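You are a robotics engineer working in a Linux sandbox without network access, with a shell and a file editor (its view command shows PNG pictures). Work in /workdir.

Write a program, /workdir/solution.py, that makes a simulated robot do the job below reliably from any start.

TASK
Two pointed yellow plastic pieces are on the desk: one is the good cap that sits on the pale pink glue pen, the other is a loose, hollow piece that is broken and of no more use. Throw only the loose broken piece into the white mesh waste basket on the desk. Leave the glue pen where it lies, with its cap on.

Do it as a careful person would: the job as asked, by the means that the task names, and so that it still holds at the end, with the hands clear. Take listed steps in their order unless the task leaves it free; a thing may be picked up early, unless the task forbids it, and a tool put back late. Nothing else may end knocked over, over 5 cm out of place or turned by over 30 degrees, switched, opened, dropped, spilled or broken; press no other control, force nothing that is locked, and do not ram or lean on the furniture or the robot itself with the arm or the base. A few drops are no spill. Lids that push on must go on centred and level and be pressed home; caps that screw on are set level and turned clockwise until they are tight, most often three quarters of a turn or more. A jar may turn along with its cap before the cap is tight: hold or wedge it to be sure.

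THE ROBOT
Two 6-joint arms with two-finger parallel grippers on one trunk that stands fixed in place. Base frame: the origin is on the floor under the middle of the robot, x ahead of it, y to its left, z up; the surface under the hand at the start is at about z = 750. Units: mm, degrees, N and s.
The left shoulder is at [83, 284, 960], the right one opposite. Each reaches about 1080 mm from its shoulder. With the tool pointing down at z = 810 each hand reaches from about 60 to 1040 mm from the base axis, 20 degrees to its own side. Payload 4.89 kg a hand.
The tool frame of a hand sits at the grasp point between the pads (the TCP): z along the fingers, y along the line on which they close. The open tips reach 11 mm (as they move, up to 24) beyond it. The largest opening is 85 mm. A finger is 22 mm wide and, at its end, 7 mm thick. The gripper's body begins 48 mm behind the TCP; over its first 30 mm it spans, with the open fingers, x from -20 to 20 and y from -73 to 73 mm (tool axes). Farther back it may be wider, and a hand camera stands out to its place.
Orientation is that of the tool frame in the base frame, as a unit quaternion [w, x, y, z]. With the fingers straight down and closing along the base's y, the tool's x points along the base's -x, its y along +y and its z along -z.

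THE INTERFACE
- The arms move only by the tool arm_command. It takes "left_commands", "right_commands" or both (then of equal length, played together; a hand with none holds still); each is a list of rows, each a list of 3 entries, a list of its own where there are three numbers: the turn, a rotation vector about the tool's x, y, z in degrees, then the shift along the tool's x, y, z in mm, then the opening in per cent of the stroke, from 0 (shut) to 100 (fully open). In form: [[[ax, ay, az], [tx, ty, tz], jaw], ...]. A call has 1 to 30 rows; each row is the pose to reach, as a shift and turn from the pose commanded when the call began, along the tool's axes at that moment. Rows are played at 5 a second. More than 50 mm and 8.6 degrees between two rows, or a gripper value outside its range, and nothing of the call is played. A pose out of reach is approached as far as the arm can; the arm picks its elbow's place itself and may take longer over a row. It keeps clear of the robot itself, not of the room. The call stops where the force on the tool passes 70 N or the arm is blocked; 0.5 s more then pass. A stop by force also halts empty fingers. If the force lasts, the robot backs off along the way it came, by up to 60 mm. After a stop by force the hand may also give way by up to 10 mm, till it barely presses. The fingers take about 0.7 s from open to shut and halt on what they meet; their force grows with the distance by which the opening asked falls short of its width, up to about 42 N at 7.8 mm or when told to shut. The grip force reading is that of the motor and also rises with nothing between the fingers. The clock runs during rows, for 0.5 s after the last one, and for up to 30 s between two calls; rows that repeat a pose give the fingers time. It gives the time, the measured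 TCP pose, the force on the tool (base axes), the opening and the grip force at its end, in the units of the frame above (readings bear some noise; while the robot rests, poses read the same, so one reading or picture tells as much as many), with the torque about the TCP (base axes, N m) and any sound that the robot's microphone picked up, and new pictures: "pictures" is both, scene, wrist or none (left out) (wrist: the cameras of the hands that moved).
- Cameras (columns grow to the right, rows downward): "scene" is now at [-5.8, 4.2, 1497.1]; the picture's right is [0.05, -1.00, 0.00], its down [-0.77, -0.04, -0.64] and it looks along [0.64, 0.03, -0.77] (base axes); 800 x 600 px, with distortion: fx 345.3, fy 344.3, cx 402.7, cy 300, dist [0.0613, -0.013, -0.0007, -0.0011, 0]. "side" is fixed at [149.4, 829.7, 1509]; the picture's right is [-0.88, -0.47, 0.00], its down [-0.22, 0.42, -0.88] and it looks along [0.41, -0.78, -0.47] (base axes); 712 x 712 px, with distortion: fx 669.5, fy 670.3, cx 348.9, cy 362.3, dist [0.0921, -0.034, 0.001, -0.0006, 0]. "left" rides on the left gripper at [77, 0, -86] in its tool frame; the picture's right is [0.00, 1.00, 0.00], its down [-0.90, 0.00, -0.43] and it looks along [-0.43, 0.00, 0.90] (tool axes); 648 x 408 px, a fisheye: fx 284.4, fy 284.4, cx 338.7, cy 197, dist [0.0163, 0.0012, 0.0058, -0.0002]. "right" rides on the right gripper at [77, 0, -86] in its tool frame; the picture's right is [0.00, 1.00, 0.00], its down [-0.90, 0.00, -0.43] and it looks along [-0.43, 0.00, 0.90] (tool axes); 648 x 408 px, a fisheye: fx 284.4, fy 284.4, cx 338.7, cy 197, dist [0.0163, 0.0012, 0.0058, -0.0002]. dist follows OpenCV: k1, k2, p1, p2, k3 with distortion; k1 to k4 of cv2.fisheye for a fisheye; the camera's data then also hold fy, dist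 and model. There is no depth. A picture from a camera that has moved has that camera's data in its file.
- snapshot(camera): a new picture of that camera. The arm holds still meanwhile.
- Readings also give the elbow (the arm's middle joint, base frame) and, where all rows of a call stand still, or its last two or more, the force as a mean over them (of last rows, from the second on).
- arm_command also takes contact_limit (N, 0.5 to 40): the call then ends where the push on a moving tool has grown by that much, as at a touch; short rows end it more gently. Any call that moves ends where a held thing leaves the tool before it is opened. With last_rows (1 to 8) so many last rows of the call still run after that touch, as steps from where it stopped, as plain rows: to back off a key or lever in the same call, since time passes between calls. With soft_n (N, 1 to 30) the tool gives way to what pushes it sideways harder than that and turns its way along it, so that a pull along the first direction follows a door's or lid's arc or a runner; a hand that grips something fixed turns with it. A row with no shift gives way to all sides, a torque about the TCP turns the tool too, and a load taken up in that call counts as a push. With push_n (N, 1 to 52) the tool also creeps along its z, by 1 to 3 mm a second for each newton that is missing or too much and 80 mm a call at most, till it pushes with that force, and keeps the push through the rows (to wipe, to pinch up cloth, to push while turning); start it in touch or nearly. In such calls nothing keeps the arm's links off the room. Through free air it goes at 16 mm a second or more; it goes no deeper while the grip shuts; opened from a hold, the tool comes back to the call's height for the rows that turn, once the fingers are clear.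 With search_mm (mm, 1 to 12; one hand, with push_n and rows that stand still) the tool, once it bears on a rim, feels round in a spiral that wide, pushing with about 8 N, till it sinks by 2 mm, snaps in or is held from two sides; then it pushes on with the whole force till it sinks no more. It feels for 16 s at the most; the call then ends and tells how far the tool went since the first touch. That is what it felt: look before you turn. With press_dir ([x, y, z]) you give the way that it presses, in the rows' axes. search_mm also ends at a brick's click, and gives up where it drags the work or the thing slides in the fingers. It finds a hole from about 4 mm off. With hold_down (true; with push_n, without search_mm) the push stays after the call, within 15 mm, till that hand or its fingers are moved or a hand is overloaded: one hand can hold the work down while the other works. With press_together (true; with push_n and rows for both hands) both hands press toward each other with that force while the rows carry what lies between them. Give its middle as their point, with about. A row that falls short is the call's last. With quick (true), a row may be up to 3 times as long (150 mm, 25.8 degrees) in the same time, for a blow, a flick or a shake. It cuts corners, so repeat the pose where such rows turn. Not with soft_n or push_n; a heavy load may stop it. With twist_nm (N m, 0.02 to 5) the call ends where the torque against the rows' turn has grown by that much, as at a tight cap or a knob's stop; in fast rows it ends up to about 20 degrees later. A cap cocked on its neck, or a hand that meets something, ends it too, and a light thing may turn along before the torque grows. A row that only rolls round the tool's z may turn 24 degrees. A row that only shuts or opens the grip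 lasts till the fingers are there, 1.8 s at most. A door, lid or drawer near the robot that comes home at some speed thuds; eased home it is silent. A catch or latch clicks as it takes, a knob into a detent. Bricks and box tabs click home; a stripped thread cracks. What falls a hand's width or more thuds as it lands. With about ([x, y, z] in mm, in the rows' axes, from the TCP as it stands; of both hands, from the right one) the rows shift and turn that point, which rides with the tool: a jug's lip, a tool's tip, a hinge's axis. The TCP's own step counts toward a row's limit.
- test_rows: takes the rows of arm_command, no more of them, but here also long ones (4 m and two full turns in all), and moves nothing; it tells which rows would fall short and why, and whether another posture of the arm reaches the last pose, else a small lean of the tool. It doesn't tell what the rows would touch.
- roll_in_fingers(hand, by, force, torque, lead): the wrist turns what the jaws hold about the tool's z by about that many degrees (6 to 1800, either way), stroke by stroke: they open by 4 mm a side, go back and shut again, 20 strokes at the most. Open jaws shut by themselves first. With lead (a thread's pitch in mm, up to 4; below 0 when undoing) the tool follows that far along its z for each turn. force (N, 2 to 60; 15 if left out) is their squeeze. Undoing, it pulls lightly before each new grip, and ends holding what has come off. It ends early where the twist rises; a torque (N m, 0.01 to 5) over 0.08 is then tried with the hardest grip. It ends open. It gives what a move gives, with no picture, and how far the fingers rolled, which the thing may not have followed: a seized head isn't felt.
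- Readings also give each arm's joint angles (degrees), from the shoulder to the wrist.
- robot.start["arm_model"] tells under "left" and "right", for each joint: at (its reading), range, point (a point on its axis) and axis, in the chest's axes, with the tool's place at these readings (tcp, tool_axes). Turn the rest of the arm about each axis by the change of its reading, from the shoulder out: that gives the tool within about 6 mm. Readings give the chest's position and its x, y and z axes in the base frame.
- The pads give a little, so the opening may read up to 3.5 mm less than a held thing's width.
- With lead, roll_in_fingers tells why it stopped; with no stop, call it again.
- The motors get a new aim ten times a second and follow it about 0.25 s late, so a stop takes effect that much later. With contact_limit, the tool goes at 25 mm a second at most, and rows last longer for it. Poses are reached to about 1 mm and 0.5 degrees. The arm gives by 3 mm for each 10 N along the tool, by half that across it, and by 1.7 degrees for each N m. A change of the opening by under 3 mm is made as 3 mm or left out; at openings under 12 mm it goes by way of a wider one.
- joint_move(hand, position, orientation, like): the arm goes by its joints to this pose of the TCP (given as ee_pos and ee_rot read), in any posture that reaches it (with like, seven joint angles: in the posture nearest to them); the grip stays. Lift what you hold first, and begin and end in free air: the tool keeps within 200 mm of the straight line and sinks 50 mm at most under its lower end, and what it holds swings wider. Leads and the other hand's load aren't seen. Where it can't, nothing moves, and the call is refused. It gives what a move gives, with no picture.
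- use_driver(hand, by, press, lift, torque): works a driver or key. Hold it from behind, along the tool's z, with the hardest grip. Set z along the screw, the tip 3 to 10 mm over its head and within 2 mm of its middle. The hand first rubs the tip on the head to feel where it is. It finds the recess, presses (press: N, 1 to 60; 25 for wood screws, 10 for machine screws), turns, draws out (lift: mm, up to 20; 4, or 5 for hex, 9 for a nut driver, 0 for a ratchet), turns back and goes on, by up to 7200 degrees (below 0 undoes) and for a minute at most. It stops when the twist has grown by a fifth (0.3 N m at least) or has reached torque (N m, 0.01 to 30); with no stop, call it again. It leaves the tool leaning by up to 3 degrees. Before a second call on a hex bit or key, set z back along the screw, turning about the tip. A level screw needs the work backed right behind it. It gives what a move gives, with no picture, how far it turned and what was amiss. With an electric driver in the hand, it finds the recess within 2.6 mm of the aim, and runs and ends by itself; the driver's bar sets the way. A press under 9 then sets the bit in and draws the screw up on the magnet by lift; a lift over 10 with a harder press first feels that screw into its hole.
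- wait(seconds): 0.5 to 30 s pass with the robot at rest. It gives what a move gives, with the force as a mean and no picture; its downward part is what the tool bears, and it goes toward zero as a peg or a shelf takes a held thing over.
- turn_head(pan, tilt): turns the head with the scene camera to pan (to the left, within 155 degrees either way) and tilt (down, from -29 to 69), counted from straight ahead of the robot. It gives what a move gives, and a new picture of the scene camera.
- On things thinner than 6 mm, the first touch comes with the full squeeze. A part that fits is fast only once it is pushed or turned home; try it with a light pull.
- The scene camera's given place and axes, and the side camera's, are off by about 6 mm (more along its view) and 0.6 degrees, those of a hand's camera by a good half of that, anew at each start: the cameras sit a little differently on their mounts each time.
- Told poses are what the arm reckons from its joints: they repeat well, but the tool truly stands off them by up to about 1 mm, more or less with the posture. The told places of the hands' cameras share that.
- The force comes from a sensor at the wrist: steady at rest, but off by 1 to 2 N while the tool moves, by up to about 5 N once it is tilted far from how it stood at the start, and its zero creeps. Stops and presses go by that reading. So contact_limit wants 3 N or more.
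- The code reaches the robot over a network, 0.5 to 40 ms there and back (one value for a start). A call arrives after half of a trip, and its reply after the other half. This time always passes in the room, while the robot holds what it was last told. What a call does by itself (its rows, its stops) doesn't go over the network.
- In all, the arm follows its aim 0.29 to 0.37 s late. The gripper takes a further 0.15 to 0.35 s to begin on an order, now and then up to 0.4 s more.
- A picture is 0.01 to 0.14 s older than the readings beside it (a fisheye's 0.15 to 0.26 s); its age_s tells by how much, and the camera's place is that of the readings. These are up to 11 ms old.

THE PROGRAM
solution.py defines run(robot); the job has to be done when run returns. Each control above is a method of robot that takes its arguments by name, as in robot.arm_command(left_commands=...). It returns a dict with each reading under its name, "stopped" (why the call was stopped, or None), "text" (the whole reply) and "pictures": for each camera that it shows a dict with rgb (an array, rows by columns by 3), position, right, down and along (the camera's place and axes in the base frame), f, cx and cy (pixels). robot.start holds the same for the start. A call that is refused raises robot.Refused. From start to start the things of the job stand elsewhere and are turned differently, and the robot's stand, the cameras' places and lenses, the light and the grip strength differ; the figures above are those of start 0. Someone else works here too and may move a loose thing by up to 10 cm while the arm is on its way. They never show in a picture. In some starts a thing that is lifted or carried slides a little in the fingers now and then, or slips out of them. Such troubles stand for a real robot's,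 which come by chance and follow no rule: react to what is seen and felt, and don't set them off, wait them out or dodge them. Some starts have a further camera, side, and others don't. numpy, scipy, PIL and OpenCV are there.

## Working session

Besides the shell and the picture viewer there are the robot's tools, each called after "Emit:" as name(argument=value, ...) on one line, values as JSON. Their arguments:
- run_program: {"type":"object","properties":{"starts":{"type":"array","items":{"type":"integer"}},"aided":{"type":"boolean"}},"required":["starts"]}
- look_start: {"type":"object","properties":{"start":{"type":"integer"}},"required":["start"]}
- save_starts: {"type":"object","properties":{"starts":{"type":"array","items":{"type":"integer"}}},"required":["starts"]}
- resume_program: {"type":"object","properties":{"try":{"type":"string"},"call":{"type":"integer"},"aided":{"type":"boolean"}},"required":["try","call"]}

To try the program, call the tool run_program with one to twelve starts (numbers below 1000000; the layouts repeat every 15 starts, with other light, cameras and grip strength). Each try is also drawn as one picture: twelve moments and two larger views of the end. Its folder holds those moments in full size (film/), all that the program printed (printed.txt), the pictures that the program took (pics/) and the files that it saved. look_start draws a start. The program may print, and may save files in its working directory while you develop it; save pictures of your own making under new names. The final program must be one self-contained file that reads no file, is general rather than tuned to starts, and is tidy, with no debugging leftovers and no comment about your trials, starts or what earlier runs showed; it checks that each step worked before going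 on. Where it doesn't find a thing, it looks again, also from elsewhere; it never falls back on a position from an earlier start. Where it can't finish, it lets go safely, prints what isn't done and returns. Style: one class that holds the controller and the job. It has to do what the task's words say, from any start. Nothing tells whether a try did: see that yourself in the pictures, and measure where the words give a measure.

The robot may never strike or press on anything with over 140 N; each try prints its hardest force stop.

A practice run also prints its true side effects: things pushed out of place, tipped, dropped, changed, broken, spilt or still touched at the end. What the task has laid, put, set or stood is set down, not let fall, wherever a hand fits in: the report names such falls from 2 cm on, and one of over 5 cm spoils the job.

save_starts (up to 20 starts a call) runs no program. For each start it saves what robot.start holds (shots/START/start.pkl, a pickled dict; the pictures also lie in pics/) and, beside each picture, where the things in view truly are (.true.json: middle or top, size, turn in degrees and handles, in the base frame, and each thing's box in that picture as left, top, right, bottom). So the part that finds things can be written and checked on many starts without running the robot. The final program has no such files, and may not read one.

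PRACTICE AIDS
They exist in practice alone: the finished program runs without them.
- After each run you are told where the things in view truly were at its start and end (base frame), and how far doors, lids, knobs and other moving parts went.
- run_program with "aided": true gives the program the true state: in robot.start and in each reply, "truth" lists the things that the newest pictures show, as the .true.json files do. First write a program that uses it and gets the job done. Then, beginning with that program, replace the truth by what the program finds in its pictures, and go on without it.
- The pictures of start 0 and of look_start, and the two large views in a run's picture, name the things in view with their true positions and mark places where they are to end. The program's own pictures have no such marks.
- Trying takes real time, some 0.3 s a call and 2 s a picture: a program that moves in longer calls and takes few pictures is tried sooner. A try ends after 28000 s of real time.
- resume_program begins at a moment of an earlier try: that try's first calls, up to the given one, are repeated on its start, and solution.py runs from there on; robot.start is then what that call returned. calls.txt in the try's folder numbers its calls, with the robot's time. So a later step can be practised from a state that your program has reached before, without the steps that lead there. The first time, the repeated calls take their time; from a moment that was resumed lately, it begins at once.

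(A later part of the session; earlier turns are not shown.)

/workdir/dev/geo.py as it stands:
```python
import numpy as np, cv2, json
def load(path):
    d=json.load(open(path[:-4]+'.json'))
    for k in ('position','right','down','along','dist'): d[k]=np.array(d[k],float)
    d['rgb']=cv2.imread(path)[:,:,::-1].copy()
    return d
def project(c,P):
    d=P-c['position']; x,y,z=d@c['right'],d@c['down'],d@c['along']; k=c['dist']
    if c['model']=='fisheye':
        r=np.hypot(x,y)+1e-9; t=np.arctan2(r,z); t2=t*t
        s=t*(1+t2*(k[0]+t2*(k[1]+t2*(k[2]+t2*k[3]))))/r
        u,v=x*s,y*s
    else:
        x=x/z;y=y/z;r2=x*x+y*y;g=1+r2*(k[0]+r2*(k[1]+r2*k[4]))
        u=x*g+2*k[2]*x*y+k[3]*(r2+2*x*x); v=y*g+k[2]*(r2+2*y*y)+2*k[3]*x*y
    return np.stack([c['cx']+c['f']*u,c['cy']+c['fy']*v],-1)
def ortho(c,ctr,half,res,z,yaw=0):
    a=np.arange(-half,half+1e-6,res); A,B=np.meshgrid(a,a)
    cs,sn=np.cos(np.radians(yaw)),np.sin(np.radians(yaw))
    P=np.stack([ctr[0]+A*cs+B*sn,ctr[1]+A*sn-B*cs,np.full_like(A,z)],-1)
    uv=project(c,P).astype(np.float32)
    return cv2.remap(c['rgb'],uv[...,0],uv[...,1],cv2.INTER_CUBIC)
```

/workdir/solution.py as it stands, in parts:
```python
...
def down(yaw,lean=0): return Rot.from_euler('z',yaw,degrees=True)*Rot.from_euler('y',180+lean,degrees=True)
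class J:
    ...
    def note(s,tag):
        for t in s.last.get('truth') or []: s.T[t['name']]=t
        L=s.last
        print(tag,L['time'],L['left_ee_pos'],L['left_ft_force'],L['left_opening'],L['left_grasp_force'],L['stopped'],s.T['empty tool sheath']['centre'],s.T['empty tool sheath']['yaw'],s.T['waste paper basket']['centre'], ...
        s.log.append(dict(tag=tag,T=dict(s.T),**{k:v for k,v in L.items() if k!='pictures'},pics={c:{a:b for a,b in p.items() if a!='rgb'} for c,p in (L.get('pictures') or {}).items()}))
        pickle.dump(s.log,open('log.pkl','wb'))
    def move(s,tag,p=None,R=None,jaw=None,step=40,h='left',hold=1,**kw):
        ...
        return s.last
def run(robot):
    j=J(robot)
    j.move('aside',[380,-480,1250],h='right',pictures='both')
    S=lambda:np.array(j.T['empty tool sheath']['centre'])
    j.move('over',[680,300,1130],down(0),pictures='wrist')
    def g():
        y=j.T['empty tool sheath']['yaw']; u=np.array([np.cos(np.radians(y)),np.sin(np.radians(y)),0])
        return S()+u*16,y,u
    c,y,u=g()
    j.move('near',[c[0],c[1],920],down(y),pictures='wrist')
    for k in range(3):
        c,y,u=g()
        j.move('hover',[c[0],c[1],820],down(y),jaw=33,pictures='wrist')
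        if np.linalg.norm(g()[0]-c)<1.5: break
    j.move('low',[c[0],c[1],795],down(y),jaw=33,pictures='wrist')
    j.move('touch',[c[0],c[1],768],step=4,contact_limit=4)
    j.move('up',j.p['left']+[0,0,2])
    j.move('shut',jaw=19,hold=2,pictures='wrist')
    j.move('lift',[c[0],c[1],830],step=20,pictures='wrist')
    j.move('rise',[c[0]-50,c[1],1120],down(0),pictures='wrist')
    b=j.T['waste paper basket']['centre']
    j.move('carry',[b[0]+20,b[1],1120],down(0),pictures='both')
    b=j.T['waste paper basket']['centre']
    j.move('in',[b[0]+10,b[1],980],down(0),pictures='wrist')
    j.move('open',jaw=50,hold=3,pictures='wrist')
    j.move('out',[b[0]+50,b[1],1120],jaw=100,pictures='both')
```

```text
carry 22.4 [436.1, -0.6, 1119.3] [0.3, 0.8, -0.1] 19.1 19.2 None [424.0, -1.0, 1098.0] 0.0 [417.0, 0.0, 895.0] []
in 24.1 [426.7, 0.2, 979.7] [0.4, 1.0, 0.0] 19.1 18.8 None [415.0, 0.0, 959.0] 0.0 [417.0, 0.0, 895.0] []
open 25.9 [426.6, 0.2, 979.7] [0.4, 1.2, 0.1] 42.5 0.1 None [464.0, 3.0, 758.0] 7.0 [417.0, 0.0, 895.0] ['heard: thud']
out 27.5 [466.4, 0.1, 1119.9] [0.0, 0.4, -0.5] 85.1 0.0 None [464.0, 3.0, 758.0] 7.0 [417.0, 0.0, 895.0] []

start 10: the program ran to its end; ended at 28 s after 14 calls; force stops 0; side effects: none; picture: runs/003_start10/film.png
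truly, at the start (base frame, mm): empty tool sheath middle [816.0, 338.0, 754.0], turned -55.0 degrees; waste paper basket middle [473.0, -147.0, 895.0], turned 4.0 degrees; glue pen middle [848.0, 350.0, 757.0], turned -147.0 degrees
truly, at the end (base frame, mm): empty tool sheath middle [510.0, -134.0, 761.0], turned 1.0 degrees; waste paper basket middle [473.0, -147.0, 895.0], turned 4.0 degrees; glue pen middle [852.0, 353.0, 757.0], turned -145.0 degrees; journal pen middle [662.0, -129.0, 756.0], turned 2.0 degrees; pen cap middle [666.0, -186.0, 756.0], turned 2.0 degrees; album ring middle [726.0, -218.0, 752.0], turned -90.0 degrees; album ring half middle [727.0, -248.0, 752.0], turned to 0.0 degrees (shut 0.0, open 100.0); tweezer leg middle [726.0, -17.0, 754.0], turned to -0.0 degrees (shut 0.0, open 3.0); leaf-shaped ink pad lid middle [777.0, -98.0, 763.0], turned -117.0 degrees; tweezers middle [734.0, -23.0, 750.0], turned -47.0 degrees; leaf-shaped ink pad middle [777.0, -98.0, 757.0], turned -117.0 degrees
truly, parts that move: tape runner roller turns from 0 (shut) to 360 (open) degrees: -0 at the start, -0 to -0 on the way, -0 at the end; brayer drum turns from 0 (shut) to 360 (open) degrees: -0 at the start, -0 to -0 on the way, -0 at the end; album ring half turns from 0 (shut) to 100 (open) degrees: 0 at the start, 0 to 0 on the way, 0 at the end; tweezer leg turns from 0 (shut) to 3 (open) degrees: -0 at the start, -0 to -0 on the way, -0 at the end
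start 0.0 [416.2, 226.5, 1252.9] [0.0, 0.0, 0.0] 85.2 0.0 None [816.0, 338.0, 754.0] -55.0 [473.0, -147.0, 895.0] []
aside 2.9 [416.2, 226.4, 1252.9] [-0.7, 0.0, 0.2] 85.2 0.1 None [816.0, 338.0, 754.0] -55.0 [473.0, -147.0, 895.0] []
over 5.3 [680.5, 300.0, 1129.1] [-0.8, 0.3, 0.2] 85.2 0.0 None [816.0, 338.0, 754.0] -55.0 [473.0, -147.0, 895.0] []
near 7.5 [824.8, 324.3, 919.4] [-1.0, -0.9, 0.5] 85.2 0.1 None [816.0, 338.0, 754.0] -55.0 [473.0, -147.0, 895.0] []
hover 9.5 [824.9, 324.3, 819.6] [-0.2, 0.0, 0.7] 28.4 0.1 None [816.0, 338.0, 754.0] -55.0 [473.0, -147.0, 895.0] []
low 10.6 [824.3, 324.4, 794.6] [-0.4, -0.3, -0.4] 28.4 0.1 None [816.0, 338.0, 754.0] -55.0 [473.0, -147.0, 895.0] []
touch 12.6 [824.4, 324.3, 774.1] [-1.2, 0.6, 1.7] 28.4 0.5 stopped in row 7 (left hand): the force on the tool changed by as much as was asked; the commanded pose now lies on the row's line, as far along as the tool got [816.0, 338.0, 754.0] -55.0 [473.0, -147.0, 895.0] ["stopped in row 7 (left hand): the force on the tool changed by as much as was asked; the commanded pose now lies on the row's line, as far along as the tool got"]
up 13.6 [824.6, 324.2, 775.9] [-0.6, 0.0, 0.4] 28.4 0.0 None [816.0, 338.0, 754.0] -55.0 [473.0, -147.0, 895.0] []
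shut 15.4 [824.6, 324.2, 775.9] [-0.4, 0.1, 0.3] 20.4 18.3 None [816.0, 338.0, 754.0] -56.0 [473.0, -147.0, 895.0] []
lift 16.9 [825.6, 324.6, 829.6] [0.1, -0.2, -0.1] 20.4 18.0 None [817.0, 338.0, 808.0] -56.0 [473.0, -147.0, 895.0] []
rise 19.3 [775.3, 325.1, 1120.2] [-0.4, -0.7, 0.2] 20.0 16.5 None [761.0, 325.0, 1098.0] 1.0 [473.0, -147.0, 895.0] []
carry 23.0 [492.8, -146.6, 1120.5] [-0.5, -0.1, 0.1] 16.0 0.0 stopped in row 15 (left hand): the held thing left the tool; the commanded pose is now the measured one [511.0, -134.0, 761.0] 0.0 [473.0, -147.0, 895.0] ['heard: thud', 'stopped in row 15 (left hand): the held thing left the tool; the commanded pose is now the measured one']
in 24.6 [482.6, -147.3, 979.7] [-1.1, -0.1, 0.5] 16.0 0.1 None [510.0, -134.0, 761.0] 1.0 [473.0, -147.0, 895.0] []
open 26.5 [482.5, -147.3, 980.5] [-0.6, -0.1, 0.4] 43.2 0.1 None [510.0, -134.0, 761.0] 1.0 [473.0, -147.0, 895.0] []
out 28.1 [522.5, -147.0, 1120.3] [-0.3, 0.8, 0.0] 85.2 0.0 None [510.0, -134.0, 761.0] 1.0 [473.0, -147.0, 895.0] []

start 11: the program ran to its end; ended at 28 s after 14 calls; force stops 0; side effects: none; picture: runs/003_start11/film.png
truly, at the start (base frame, mm): empty tool sheath middle [766.0, 338.0, 754.0], turned -55.0 degrees; waste paper basket middle [420.0, -4.0, 895.0], turned 102.0 degrees; glue pen middle [798.0, 350.0, 757.0], turned -147.0 degrees
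truly, at the end (base frame, mm): empty tool sheath middle [466.0, -24.0, 757.0], turned -36.0 degrees; waste paper basket middle [420.0, -4.0, 895.0], turned 102.0 degrees; glue pen middle [802.0, 353.0, 757.0], turned 36.0 degrees; journal pen middle [612.0, -129.0, 756.0], turned 2.0 degrees; brayer drum middle [625.0, 135.0, 763.0], turned to -0.0 degrees (shut 0.0, open 360.0); tweezer leg middle [676.0, -17.0, 754.0], turned to -0.0 degrees (shut 0.0, open 3.0); tweezers middle [684.0, -22.0, 750.0], turned -47.0 degrees; pen cap middle [616.0, -186.0, 756.0], turned 2.0 degrees
truly, parts that move: brayer drum turns from 0 (shut) to 360 (open) degrees: -0 at the start, -0 to -0 on the way, -0 at the end; tape runner roller turns from 0 (shut) to 360 (open) degrees: -0 at the start, -0 to -0 on the way, -0 at the end; tweezer leg turns from 0 (shut) to 3 (open) degrees: -0 at the start, -0 to -0 on the way, -0 at the end
start 0.0 [324.2, 213.3, 1312.8] [0.0, 0.0, 0.0] 85.3 0.1 None [766.0, 338.0, 754.0] -55.0 [420.0, -4.0, 895.0] []
aside 3.1 [324.2, 213.3, 1312.8] [0.2, -0.3, 0.2] 85.3 0.1 None [766.0, 338.0, 754.0] -55.0 [420.0, -4.0, 895.0] []
over 6.3 [680.1, 300.3, 1130.2] [0.3, -0.6, -0.4] 85.3 0.1 None [766.0, 338.0, 754.0] -55.0 [420.0, -4.0, 895.0] []
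near 8.6 [774.9, 324.8, 920.2] [-0.2, 0.0, 0.2] 85.3 0.1 None [766.0, 338.0, 754.0] -55.0 [420.0, -4.0, 895.0] []
hover 10.1 [774.7, 324.9, 820.1] [1.0, -0.4, 0.2] 28.4 0.1 None [766.0, 338.0, 754.0] -55.0 [420.0, -4.0, 895.0] []
low 11.2 [774.9, 324.6, 795.3] [0.2, -0.5, 1.0] 28.4 0.1 None [766.0, 338.0, 754.0] -55.0 [420.0, -4.0, 895.0] []
touch 13.2 [775.3, 324.8, 773.8] [0.2, -0.4, 1.1] 28.4 0.0 stopped in row 8 (left hand): the force on the tool changed by as much as was asked; the commanded pose now lies on the row's line, as far along as the tool got [766.0, 338.0, 754.0] -55.0 [420.0, -4.0, 895.0] ["stopped in row 8 (left hand): the force on the tool changed by as much as was asked; the commanded pose now lies on the row's line, as far along as the tool got"]
up 14.3 [775.1, 324.9, 775.9] [0.5, 0.4, 0.1] 28.4 0.1 None [766.0, 338.0, 754.0] -55.0 [420.0, -4.0, 895.0] []
shut 15.8 [775.1, 324.9, 776.0] [0.4, 0.5, -0.2] 20.3 18.0 None [766.0, 338.0, 754.0] -55.0 [420.0, -4.0, 895.0] []
lift 17.4 [775.4, 324.7, 830.2] [0.7, -0.5, -0.5] 20.3 17.2 None [766.0, 338.0, 809.0] -55.0 [420.0, -4.0, 895.0] []
rise 19.9 [726.2, 325.8, 1120.1] [0.7, -0.2, -0.1] 20.3 17.5 None [710.0, 326.0, 1099.0] 0.0 [420.0, -4.0, 895.0] []
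carry 23.0 [439.9, -2.4, 1122.0] [0.5, -0.4, 0.8] 20.3 17.3 None [423.0, -3.0, 1100.0] 0.0 [420.0, -4.0, 895.0] []
in 24.7 [429.2, -3.0, 982.0] [0.2, -0.8, -0.3] 20.3 17.8 None [413.0, -3.0, 960.0] 0.0 [420.0, -4.0, 895.0] []
open 26.6 [429.3, -1.8, 981.9] [0.5, -0.4, -0.4] 42.3 0.0 None [466.0, -24.0, 757.0] -36.0 [420.0, -4.0, 895.0] ['heard: thud']
out 28.3 [470.0, -2.5, 1121.8] [0.2, -0.8, -0.1] 85.3 0.0 None [466.0, -24.0, 757.0] -36.0 [420.0, -4.0, 895.0] []
```

```bash
cd /workdir; cp solution.py dev/proto.py; python - <<'E'
s=open('dev/proto.py').read()
s=s[:s.index('def run(robot)')]+'''def run(robot):
    j=J(robot)
    j.move('side',[310,560,1350],down(-62),jaw=33,pictures='wrist')
    robot.snapshot(camera='side')
    j.move('side',[310,560,1350],down(28),jaw=33,pictures='wrist')
    robot.snapshot(camera='side')
    j.move('go',[500,420,1000],down(0))
    for jaw in (100,50,33,20,0):
        j.move('low',[500,420,790],down(0),jaw=jaw,hold=3)
        j.move('touch %d'%jaw,[500,420,755],step=2,contact_limit=3,pictures='wrist')
    j.move('low',[500,420,890])
'''
open('solution.py','w').write(s)
E
python -c "
import cv2,numpy as np,glob
o=[]
for s in (0,1):
    f=sorted(glob.glob(f'runs/003_start{s}/pics/*left.png')); print(f)
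    o.append(np.hstack([cv2.resize(cv2.imread(x)[130:408,200:480],None,fx=2,fy=2,interpolation=cv2.INTER_CUBIC) for x in f[4:7]]))
cv2.imwrite('pics/z.png',np.vstack(o))"
```

```text
['runs/003_start0/pics/000_left.png', 'runs/003_start0/pics/002_left.png', 'runs/003_start0/pics/003_left.png', 'runs/003_start0/pics/004_left.png', 'runs/003_start0/pics/006_left.png', 'runs/003_start0/pics/009_left.png', 'runs/003_start0/pics/011_left.png', 'runs/003_start0/pics/012_left.png', 'runs/003_start0/pics/013_left.png', 'runs/003_start0/pics/014_left.png', 'runs/003_start0/pics/015_left.png', 'runs/003_start0/pics/016_left.png']
['runs/003_start1/pics/000_left.png', 'runs/003_start1/pics/002_left.png', 'runs/003_start1/pics/003_left.png', 'runs/003_start1/pics/005_left.png', 'runs/003_start1/pics/006_left.png', 'runs/003_start1/pics/010_left.png', 'runs/003_start1/pics/011_left.png', 'runs/003_start1/pics/012_left.png', 'runs/003_start1/pics/014_left.png', 'runs/003_start1/pics/015_left.png', 'runs/003_start1/pics/016_left.png', 'runs/003_start1/pics/017_left.png']
```

Emit:
run_program(starts=[1], aided=true)

```text
start 1: the program ran to its end; ended at 34 s after 16 calls; force stops 0; side effects: none; picture: runs/004_start1/film.png
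truly, at the start (base frame, mm): empty tool sheath middle [766.0, 338.0, 754.0], turned -55.0 degrees; waste paper basket middle [434.0, -61.0, 895.0], turned -78.0 degrees; glue pen middle [798.0, 350.0, 757.0], turned -147.0 degrees
truly, at the end (base frame, mm): empty tool sheath middle [766.0, 338.0, 754.0], turned -55.0 degrees; waste paper basket middle [434.0, -61.0, 895.0], turned -78.0 degrees; glue pen middle [798.0, 350.0, 757.0], turned -147.0 degrees; tape runner middle [678.0, 378.0, 761.0], turned -93.0 degrees; brayer roller middle [625.0, 205.0, 758.0], turned -90.0 degrees; word label die-cut middle [755.0, 465.0, 750.0], turned -90.0 degrees; album cover middle [710.0, 625.0, 778.0], turned to -0.0 degrees (shut 0.0, open 186.0); scrapbook album middle [710.0, 625.0, 763.0], turned -90.0 degrees; double-sided tape roll middle [738.0, 228.0, 756.0], turned -90.0 degrees; brayer drum middle [625.0, 135.0, 763.0], turned to -0.0 degrees (shut 0.0, open 360.0); cellophane sleeve middle [801.0, 465.0, 750.0], its own corners [[751.0, 523.0, 750.0], [737.0, 424.0, 750.0], [851.0, 408.0, 750.0], [865.0, 507.0, 750.0]], 100% lying open; dotted washi tape strip middle [809.0, 396.0, 750.0], its own corners [[794.0, 406.0, 750.0], [791.0, 391.0, 750.0], [825.0, 386.0, 750.0], [827.0, 401.0, 750.0]], 100% lying open; glue pen cap middle [827.0, 306.0, 757.0], turned -147.0 degrees; scalloped circle die-cut middle [840.0, 456.0, 750.0], turned -90.0 degrees; foam tape roll middle [867.0, 354.0, 771.0], turned -50.0 degrees; washi tape strip middle [724.0, 126.0, 750.0], its own corners [[717.0, 158.0, 750.0], [716.0, 96.0, 750.0], [731.0, 95.0, 750.0], [732.0, 157.0, 750.0]], 100% lying open
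truly, parts that move: album cover turns from 0 (shut) to 186 (open) degrees: -0 at the start, -0 to -0 on the way, -0 at the end; brayer drum turns from 0 (shut) to 360 (open) degrees: -0 at the start, -0 to -0 on the way, -0 at the end
895.0] ["stopped in row 17 (left hand): the force on the tool changed by as much as was asked; the commanded pose now lies on the row's line, as far along as the tool got"]
low 17.1 [499.9, 420.0, 789.9] [0.6, 0.1, 0.7] 43.3 0.0 None [766.0, 338.0, 754.0] -55.0 [434.0, -61.0, 895.0] []
touch 50 19.9 [500.6, 420.1, 772.3] [0.5, 0.0, 0.5] 43.3 0.1 stopped in row 11 (left hand): the force on the tool changed by as much as was asked; the commanded pose now lies on the row's line, as far along as the tool got [766.0, 338.0, 754.0] -55.0 [434.0, -61.0, 895.0] ["stopped in row 11 (left hand): the force on the tool changed by as much as was asked; the commanded pose now lies on the row's line, as far along as the tool got"]
low 21.4 [499.6, 420.1, 790.1] [0.9, 0.5, 0.3] 28.5 0.1 None [766.0, 338.0, 754.0] -55.0 [434.0, -61.0, 895.0] []
touch 33 24.0 [500.0, 420.1, 774.1] [0.9, 0.4, 0.9] 28.5 0.1 stopped in row 11 (left hand): the force on the tool changed by as much as was asked; the commanded pose now lies on the row's line, as far along as the tool got [766.0, 338.0, 754.0] -55.0 [434.0, -61.0, 895.0] ["stopped in row 11 (left hand): the force on the tool changed by as much as was asked; the commanded pose now lies on the row's line, as far along as the tool got"]
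low 25.5 [499.5, 419.8, 790.3] [0.3, 0.0, 0.2] 17.0 0.0 None [766.0, 338.0, 754.0] -55.0 [434.0, -61.0, 895.0] []
touch 20 28.1 [499.7, 419.9, 774.4] [0.5, -0.1, 1.6] 17.0 0.0 stopped in row 10 (left hand): the force on the tool changed by as much as was asked; the commanded pose now lies on the row's line, as far along as the tool got [766.0, 338.0, 754.0] -55.0 [434.0, -61.0, 895.0] ["stopped in row 10 (left hand): the force on the tool changed by as much as was asked; the commanded pose now lies on the row's line, as far along as the tool got"]
low 29.5 [499.7, 419.9, 790.2] [-0.7, 0.0, 0.1] 0.0 29.6 None [766.0, 338.0, 754.0] -55.0 [434.0, -61.0, 895.0] []
touch 0 32.2 [500.3, 419.8, 774.3] [0.0, 0.8, 0.6] 0.0 29.5 stopped in row 10 (left hand): the force on the tool changed by as much as was asked; the commanded pose now lies on the row's line, as far along as the tool got [766.0, 338.0, 754.0] -55.0 [434.0, -61.0, 895.0] ["stopped in row 10 (left hand): the force on the tool changed by as much as was asked; the commanded pose now lies on the row's line, as far along as the tool got"]
low 33.6 [499.7, 419.8, 889.9] [1.3, 0.0, 0.1] 0.0 29.0 None [766.0, 338.0, 754.0] -55.0 [434.0, -61.0, 895.0] []
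```

View /workdir/pics/z.png

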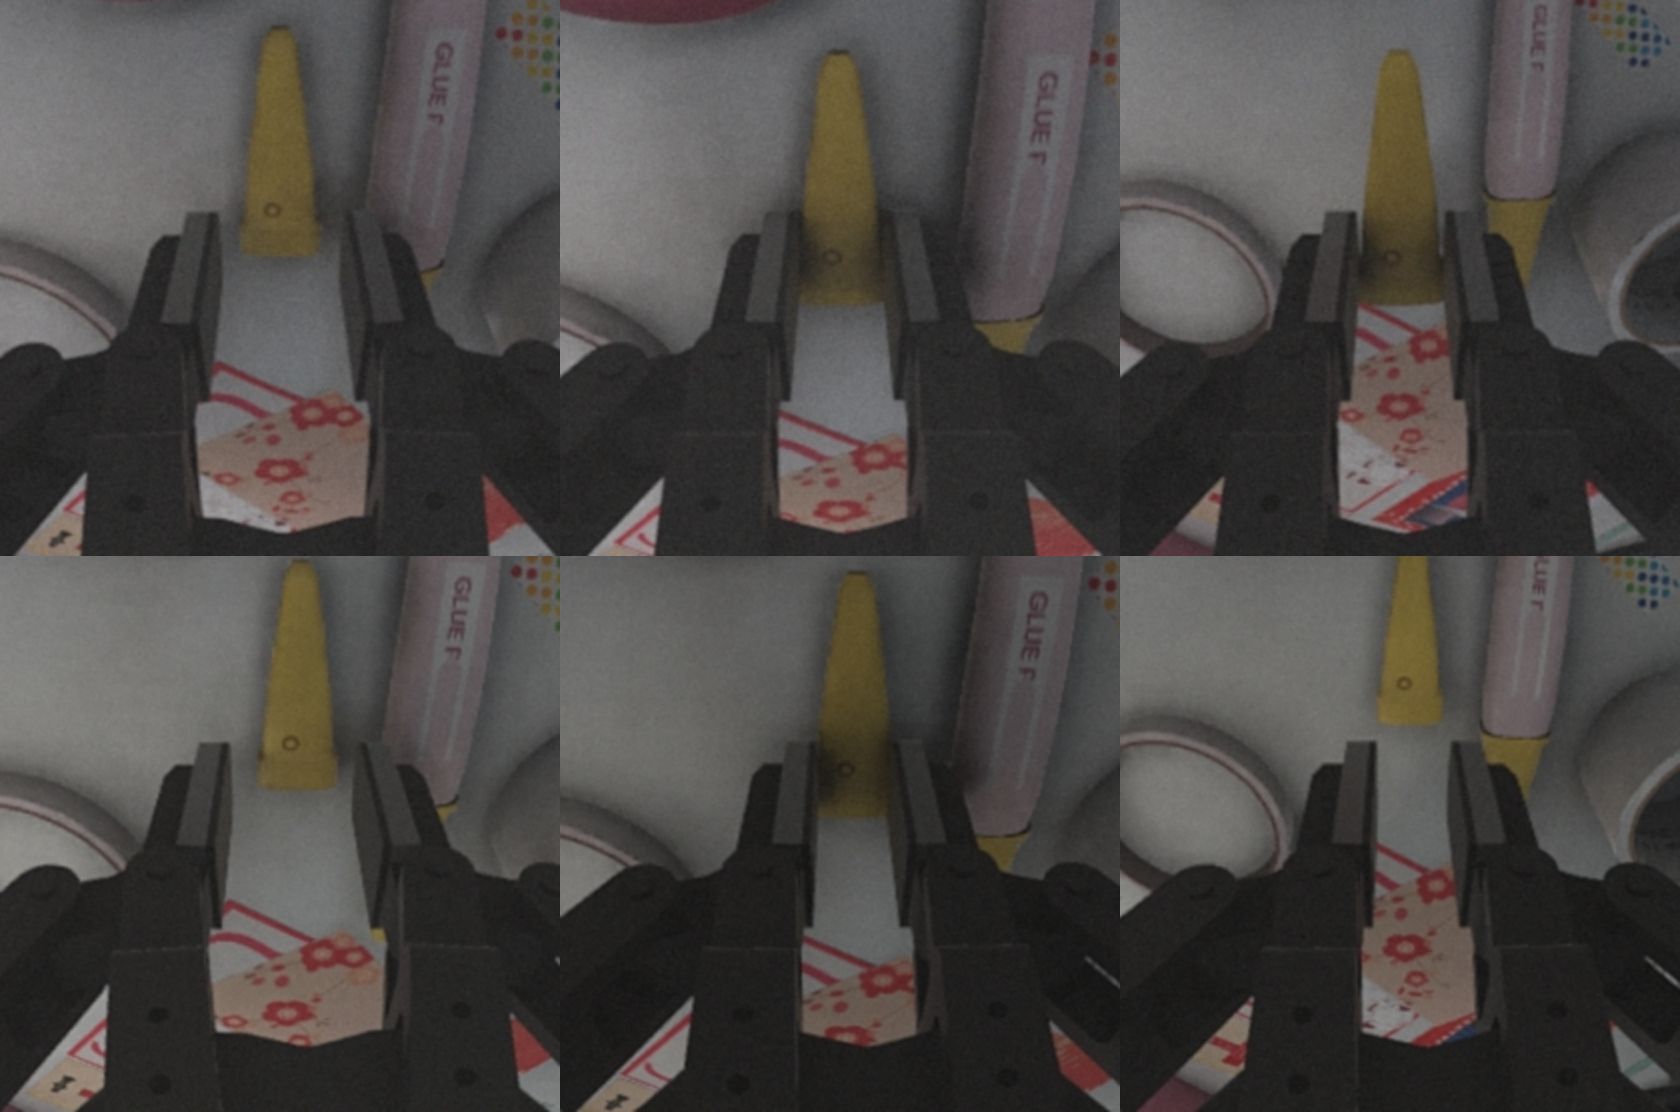

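```bash
cd /workdir; cut -c1-110 runs/004_start1/printed.txt; ls runs/004_start1/pics/*side.png; python -c "
import sys,glob; sys.path.insert(0,'dev')
from geo import *
f=sorted(glob.glob('runs/004_start1/pics/*side.png'))[1:]
o=[]
for x,yaw in zip(f,(-62,28)):
    c=load(x)
    a=np.arange(-50,50,.125); A,B=np.meshgrid(a,a)
    h=np.array([np.cos(np.radians(28)),np.sin(np.radians(28)),0])
    P=np.array([310,560,1350.])-A[...,None]*h+B[...,None]*np.array([0,0,-1.])
    uv=project(c,P).astype(np.float32)
    im=cv2.convertScaleAbs(cv2.remap(c['rgb'],uv[...,0],uv[...,1],cv2.INTER_CUBIC)[:,:,::-1].copy(),alpha=2)
    for k in range(0,800,80):
        cv2.line(im,(k,0),(k,800),(0,160,0),1); cv2.line(im,(0,k),(800,k),(0,160,0),1)
    o.append(im)
cv2.imwrite('pics/z.png',np.hstack(o))"
```

```text
start 0.0 [321.8, 217.9, 1323.8] [0.0, 0.0, 0.0] 85.1 0.0 None [766.0, 338.0, 754.0] -55.0 [434.0, -61.0, 895.
side 2.7 [309.7, 559.7, 1349.5] [0.0, 0.2, -0.3] 28.5 0.0 None [766.0, 338.0, 754.0] -55.0 [434.0, -61.0, 895.
side 6.0 [309.8, 559.9, 1349.5] [0.1, -0.6, 0.7] 28.5 0.0 None [766.0, 338.0, 754.0] -55.0 [434.0, -61.0, 895.
go 9.2 [499.5, 419.7, 1000.1] [-0.1, -1.2, 0.2] 28.5 0.0 None [766.0, 338.0, 754.0] -55.0 [434.0, -61.0, 895.0
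low 11.6 [498.9, 420.5, 790.3] [0.4, -0.4, 0.8] 85.1 0.0 None [766.0, 338.0, 754.0] -55.0 [434.0, -61.0, 895.0
touch 100 15.6 [499.4, 420.2, 761.2] [0.3, 0.7, 1.5] 85.1 0.5 stopped in row 17 (left hand): the force on the 
low 17.1 [499.9, 420.0, 789.9] [0.6, 0.1, 0.7] 43.3 0.0 None [766.0, 338.0, 754.0] -55.0 [434.0, -61.0, 895.0]
touch 50 19.9 [500.6, 420.1, 772.3] [0.5, 0.0, 0.5] 43.3 0.1 stopped in row 11 (left hand): the force on the t
low 21.4 [499.6, 420.1, 790.1] [0.9, 0.5, 0.3] 28.5 0.1 None [766.0, 338.0, 754.0] -55.0 [434.0, -61.0, 895.0]
touch 33 24.0 [500.0, 420.1, 774.1] [0.9, 0.4, 0.9] 28.5 0.1 stopped in row 11 (left hand): the force on the t
low 25.5 [499.5, 419.8, 790.3] [0.3, 0.0, 0.2] 17.0 0.0 None [766.0, 338.0, 754.0] -55.0 [434.0, -61.0, 895.0]
touch 20 28.1 [499.7, 419.9, 774.4] [0.5, -0.1, 1.6] 17.0 0.0 stopped in row 10 (left hand): the force on the 
low 29.5 [499.7, 419.9, 790.2] [-0.7, 0.0, 0.1] 0.0 29.6 None [766.0, 338.0, 754.0] -55.0 [434.0, -61.0, 895.0
touch 0 32.2 [500.3, 419.8, 774.3] [0.0, 0.8, 0.6] 0.0 29.5 stopped in row 10 (left hand): the force on the to
low 33.6 [499.7, 419.8, 889.9] [1.3, 0.0, 0.1] 0.0 29.0 None [766.0, 338.0, 754.0] -55.0 [434.0, -61.0, 895.0]
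runs/004_start1/pics/000_side.png
runs/004_start1/pics/002_side.png
runs/004_start1/pics/005_side.png
```

View /workdir/pics/z.png

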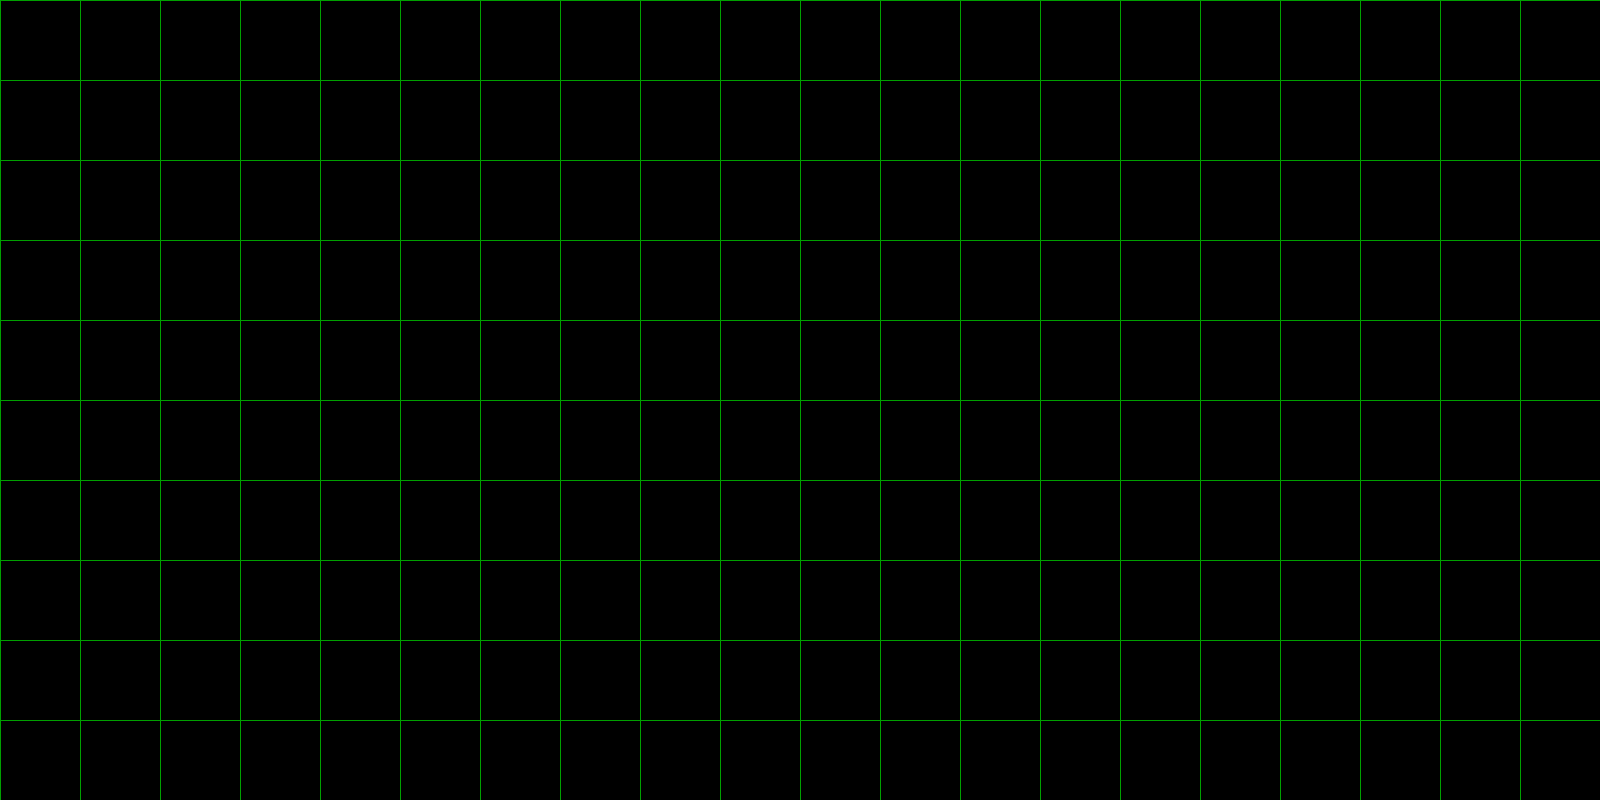

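```bash
cd /workdir; cat runs/004_start1/pics/002_side.json; python - <<'E'
s=open('dev/proto.py').read()
s=s[:s.index('def run(robot)')]+'''def run(robot):
    j=J(robot)
    j.move('side',[310,560,1350],down(-62),jaw=33,pictures='wrist')
    robot.snapshot(camera='side')
    j.move('side',[310,560,1350],down(28),jaw=33,pictures='wrist')
    robot.snapshot(camera='side')
'''
open('solution.py','w').write(s)
E
```

```text
{"position": [885.6, 718.3, 1656.8], "right": [-0.8293, 0.5588, 0.0], "down": [0.384, 0.5699, -0.7265], "along": [-0.4059, -0.6025, -0.6872], "f": 553.1, "cx": 348.9, "cy": 362.3, "fy": 553.7, "dist": [0.0921, -0.034, 0.001, -0.0006, 0], "model": "radial", "age_s": 0.091}
```

Emit:
run_program(starts=[0], aided=true)

```text
start 0: the program ran to its end; ended at 6 s after 4 calls; force stops 0; side effects: none; picture: runs/005_start0/film.png
truly, at the start (base frame, mm): empty tool sheath middle [816.0, 338.0, 754.0], turned -55.0 degrees; waste paper basket middle [474.0, 44.0, 895.0], turned 88.0 degrees; glue pen middle [848.0, 350.0, 757.0], turned -147.0 degrees
truly, at the end (base frame, mm): empty tool sheath middle [816.0, 338.0, 754.0], turned -55.0 degrees; waste paper basket middle [474.0, 44.0, 895.0], turned 88.0 degrees; glue pen middle [848.0, 350.0, 757.0], turned -147.0 degrees
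start 0.0 [438.6, 348.9, 1285.5] [0.0, 0.0, 0.0] 85.2 0.1 None [816.0, 338.0, 754.0] -55.0 [474.0, 44.0, 895.0] []
side 2.5 [310.3, 560.2, 1350.1] [-0.2, -0.1, -0.3] 27.6 0.0 None [816.0, 338.0, 754.0] -55.0 [474.0, 44.0, 895.0] []
side 5.8 [310.3, 560.1, 1350.2] [0.0, 0.0, -0.2] 27.6 0.1 None [816.0, 338.0, 754.0] -55.0 [474.0, 44.0, 895.0] []
```

```bash
cd /workdir; python -c "
import sys,glob; sys.path.insert(0,'dev')
from geo import *
f=sorted(glob.glob('runs/005_start0/pics/*side.png'))[1:]
o=[]
for x,yaw in zip(f,(-62,28)):
    c=load(x)
    a=np.arange(-50,50,.125); A,B=np.meshgrid(a,a)
    h=np.array([np.cos(np.radians(28)),np.sin(np.radians(28)),0])
    P=np.array([310,560,1350.])-A[...,None]*h+B[...,None]*np.array([0,0,-1.])
    uv=project(c,P).astype(np.float32)
    im=cv2.convertScaleAbs(cv2.remap(c['rgb'],uv[...,0],uv[...,1],cv2.INTER_CUBIC)[:,:,::-1].copy(),alpha=2)
    for k in range(0,800,80):
        cv2.line(im,(k,0),(k,800),(0,160,0),1); cv2.line(im,(0,k),(800,k),(0,160,0),1)
    o.append(im)
cv2.imwrite('pics/z.png',np.hstack(o))"
```

```text
(no output)
```

View /workdir/pics/z.png

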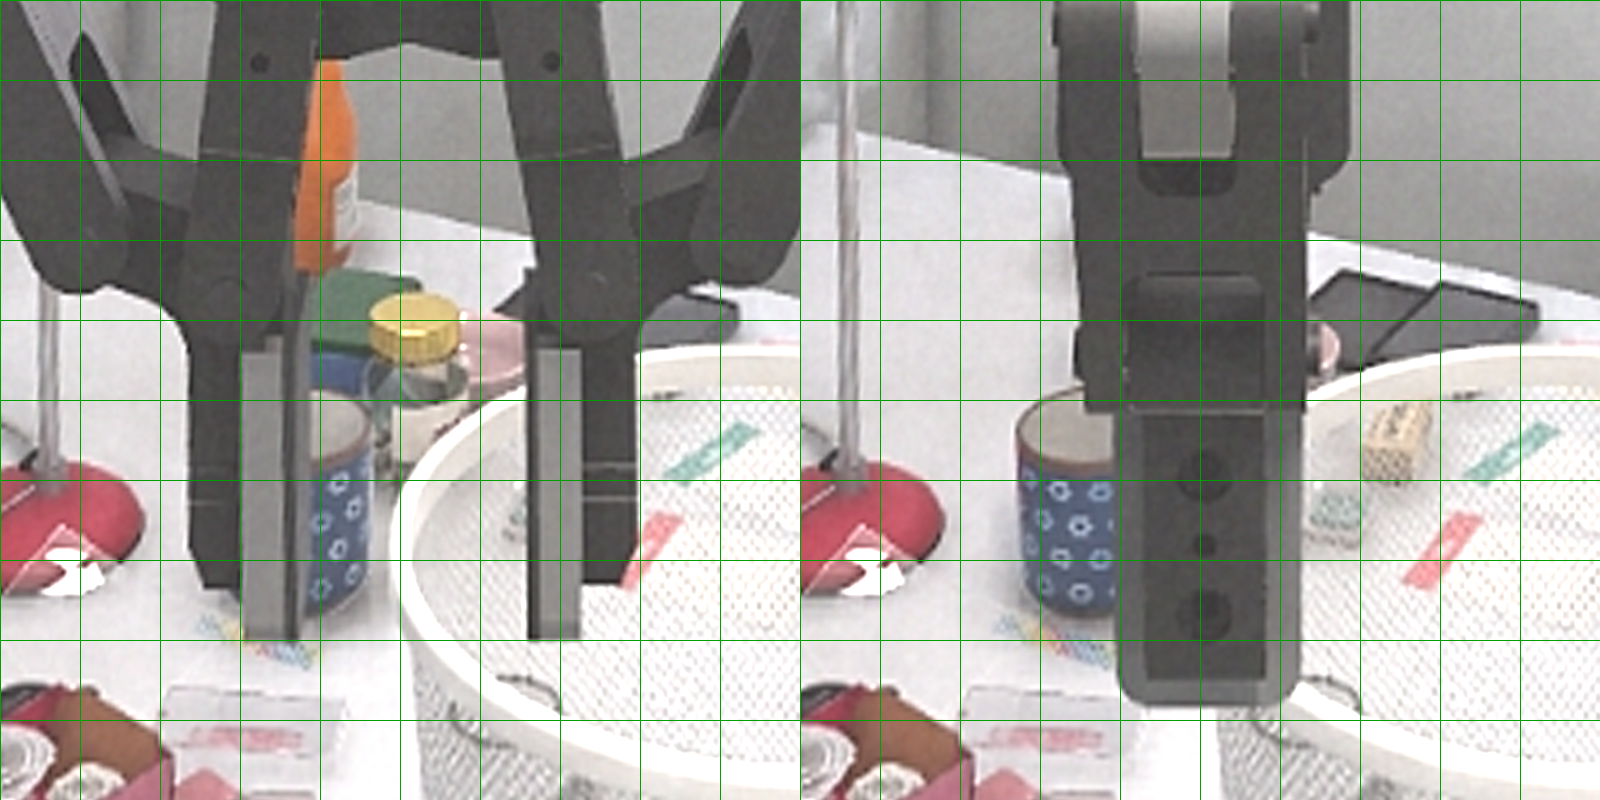

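```bash
cd /workdir; python - <<'E'
s=open('dev/proto.py').read()
s=s.replace("        print(tag,","        print(tag,file=s.f,end=' '); s.f.flush(); 0 and print(tag,")
s=s.replace("s.T={};","s.T={}; s.f=open('tags.txt','w');")
s=s[:s.index('def run(robot)')]+'''def run(robot):
    j=J(robot)
    j.move('aside',[380,-480,1250],h='right',pictures='both')
    S=lambda:np.array(j.T['empty tool sheath']['centre'])
    j.move('over',[680,300,1130],down(0),pictures='wrist')
    def g():
        y=j.T['empty tool sheath']['yaw']+90; u=np.array([np.cos(np.radians(y)),np.sin(np.radians(y)),0])
        return S()+u*3,y,u
    c,y,u=g()
    j.move('near',[c[0],c[1],900],down(y),pictures='wrist')
    for k in range(3):
        c,y,u=g()
        j.move('hover',[c[0],c[1],820],down(y),jaw=78,pictures='wrist')
        j.move('low',[c[0],c[1],790],pictures='wrist')
        if np.linalg.norm(g()[0]-c)<1.5: break
    j.move('touch',[c[0],c[1],760],step=3,contact_limit=3,pictures='wrist')
    j.move('up',j.p['left']+[0,0,2.5])
    j.move('shut',jaw=63,hold=2,pictures='wrist')
    j.move('lift',[c[0],c[1],830],step=20,pictures='wrist')
    j.move('rise',[c[0]-50,c[1],1120],down(0),pictures='wrist')
    b=j.T['waste paper basket']['centre']
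    j.move('carry',[b[0]+20,b[1],1120],down(0),pictures='both')
    b=j.T['waste paper basket']['centre']
    j.move('in',[b[0]+10,b[1],980],down(0),pictures='wrist')
    j.move('open',jaw=85,hold=3,pictures='wrist')
    j.move('out',[b[0]+50,b[1],1120],jaw=100,pictures='both')
'''
open('solution.py','w').write(s)
E
cat > dev/show.py <<'E'
import sys,glob,pickle,numpy as np
for d in sorted(glob.glob(f'runs/{sys.argv[1]}_start*'),key=lambda x:int(x.split('start')[1])):
    print(d)
    for L in pickle.load(open(d+'/log.pkl','rb')):
        if L['tag'] in ('start','aside','over','near','up','out'): continue
        s=L['T']['empty tool sheath']
        print('  ',L['tag'],L['left_ee_pos'][2],L['left_opening'],L['left_grasp_force'],np.round(np.array(s['centre'])-L['left_ee_pos']).astype(int).tolist(),s['yaw'],s['tilt'],(L['stopped'] or '')[28:50],end=';')
    print()
E
```

```text
(no output)
```

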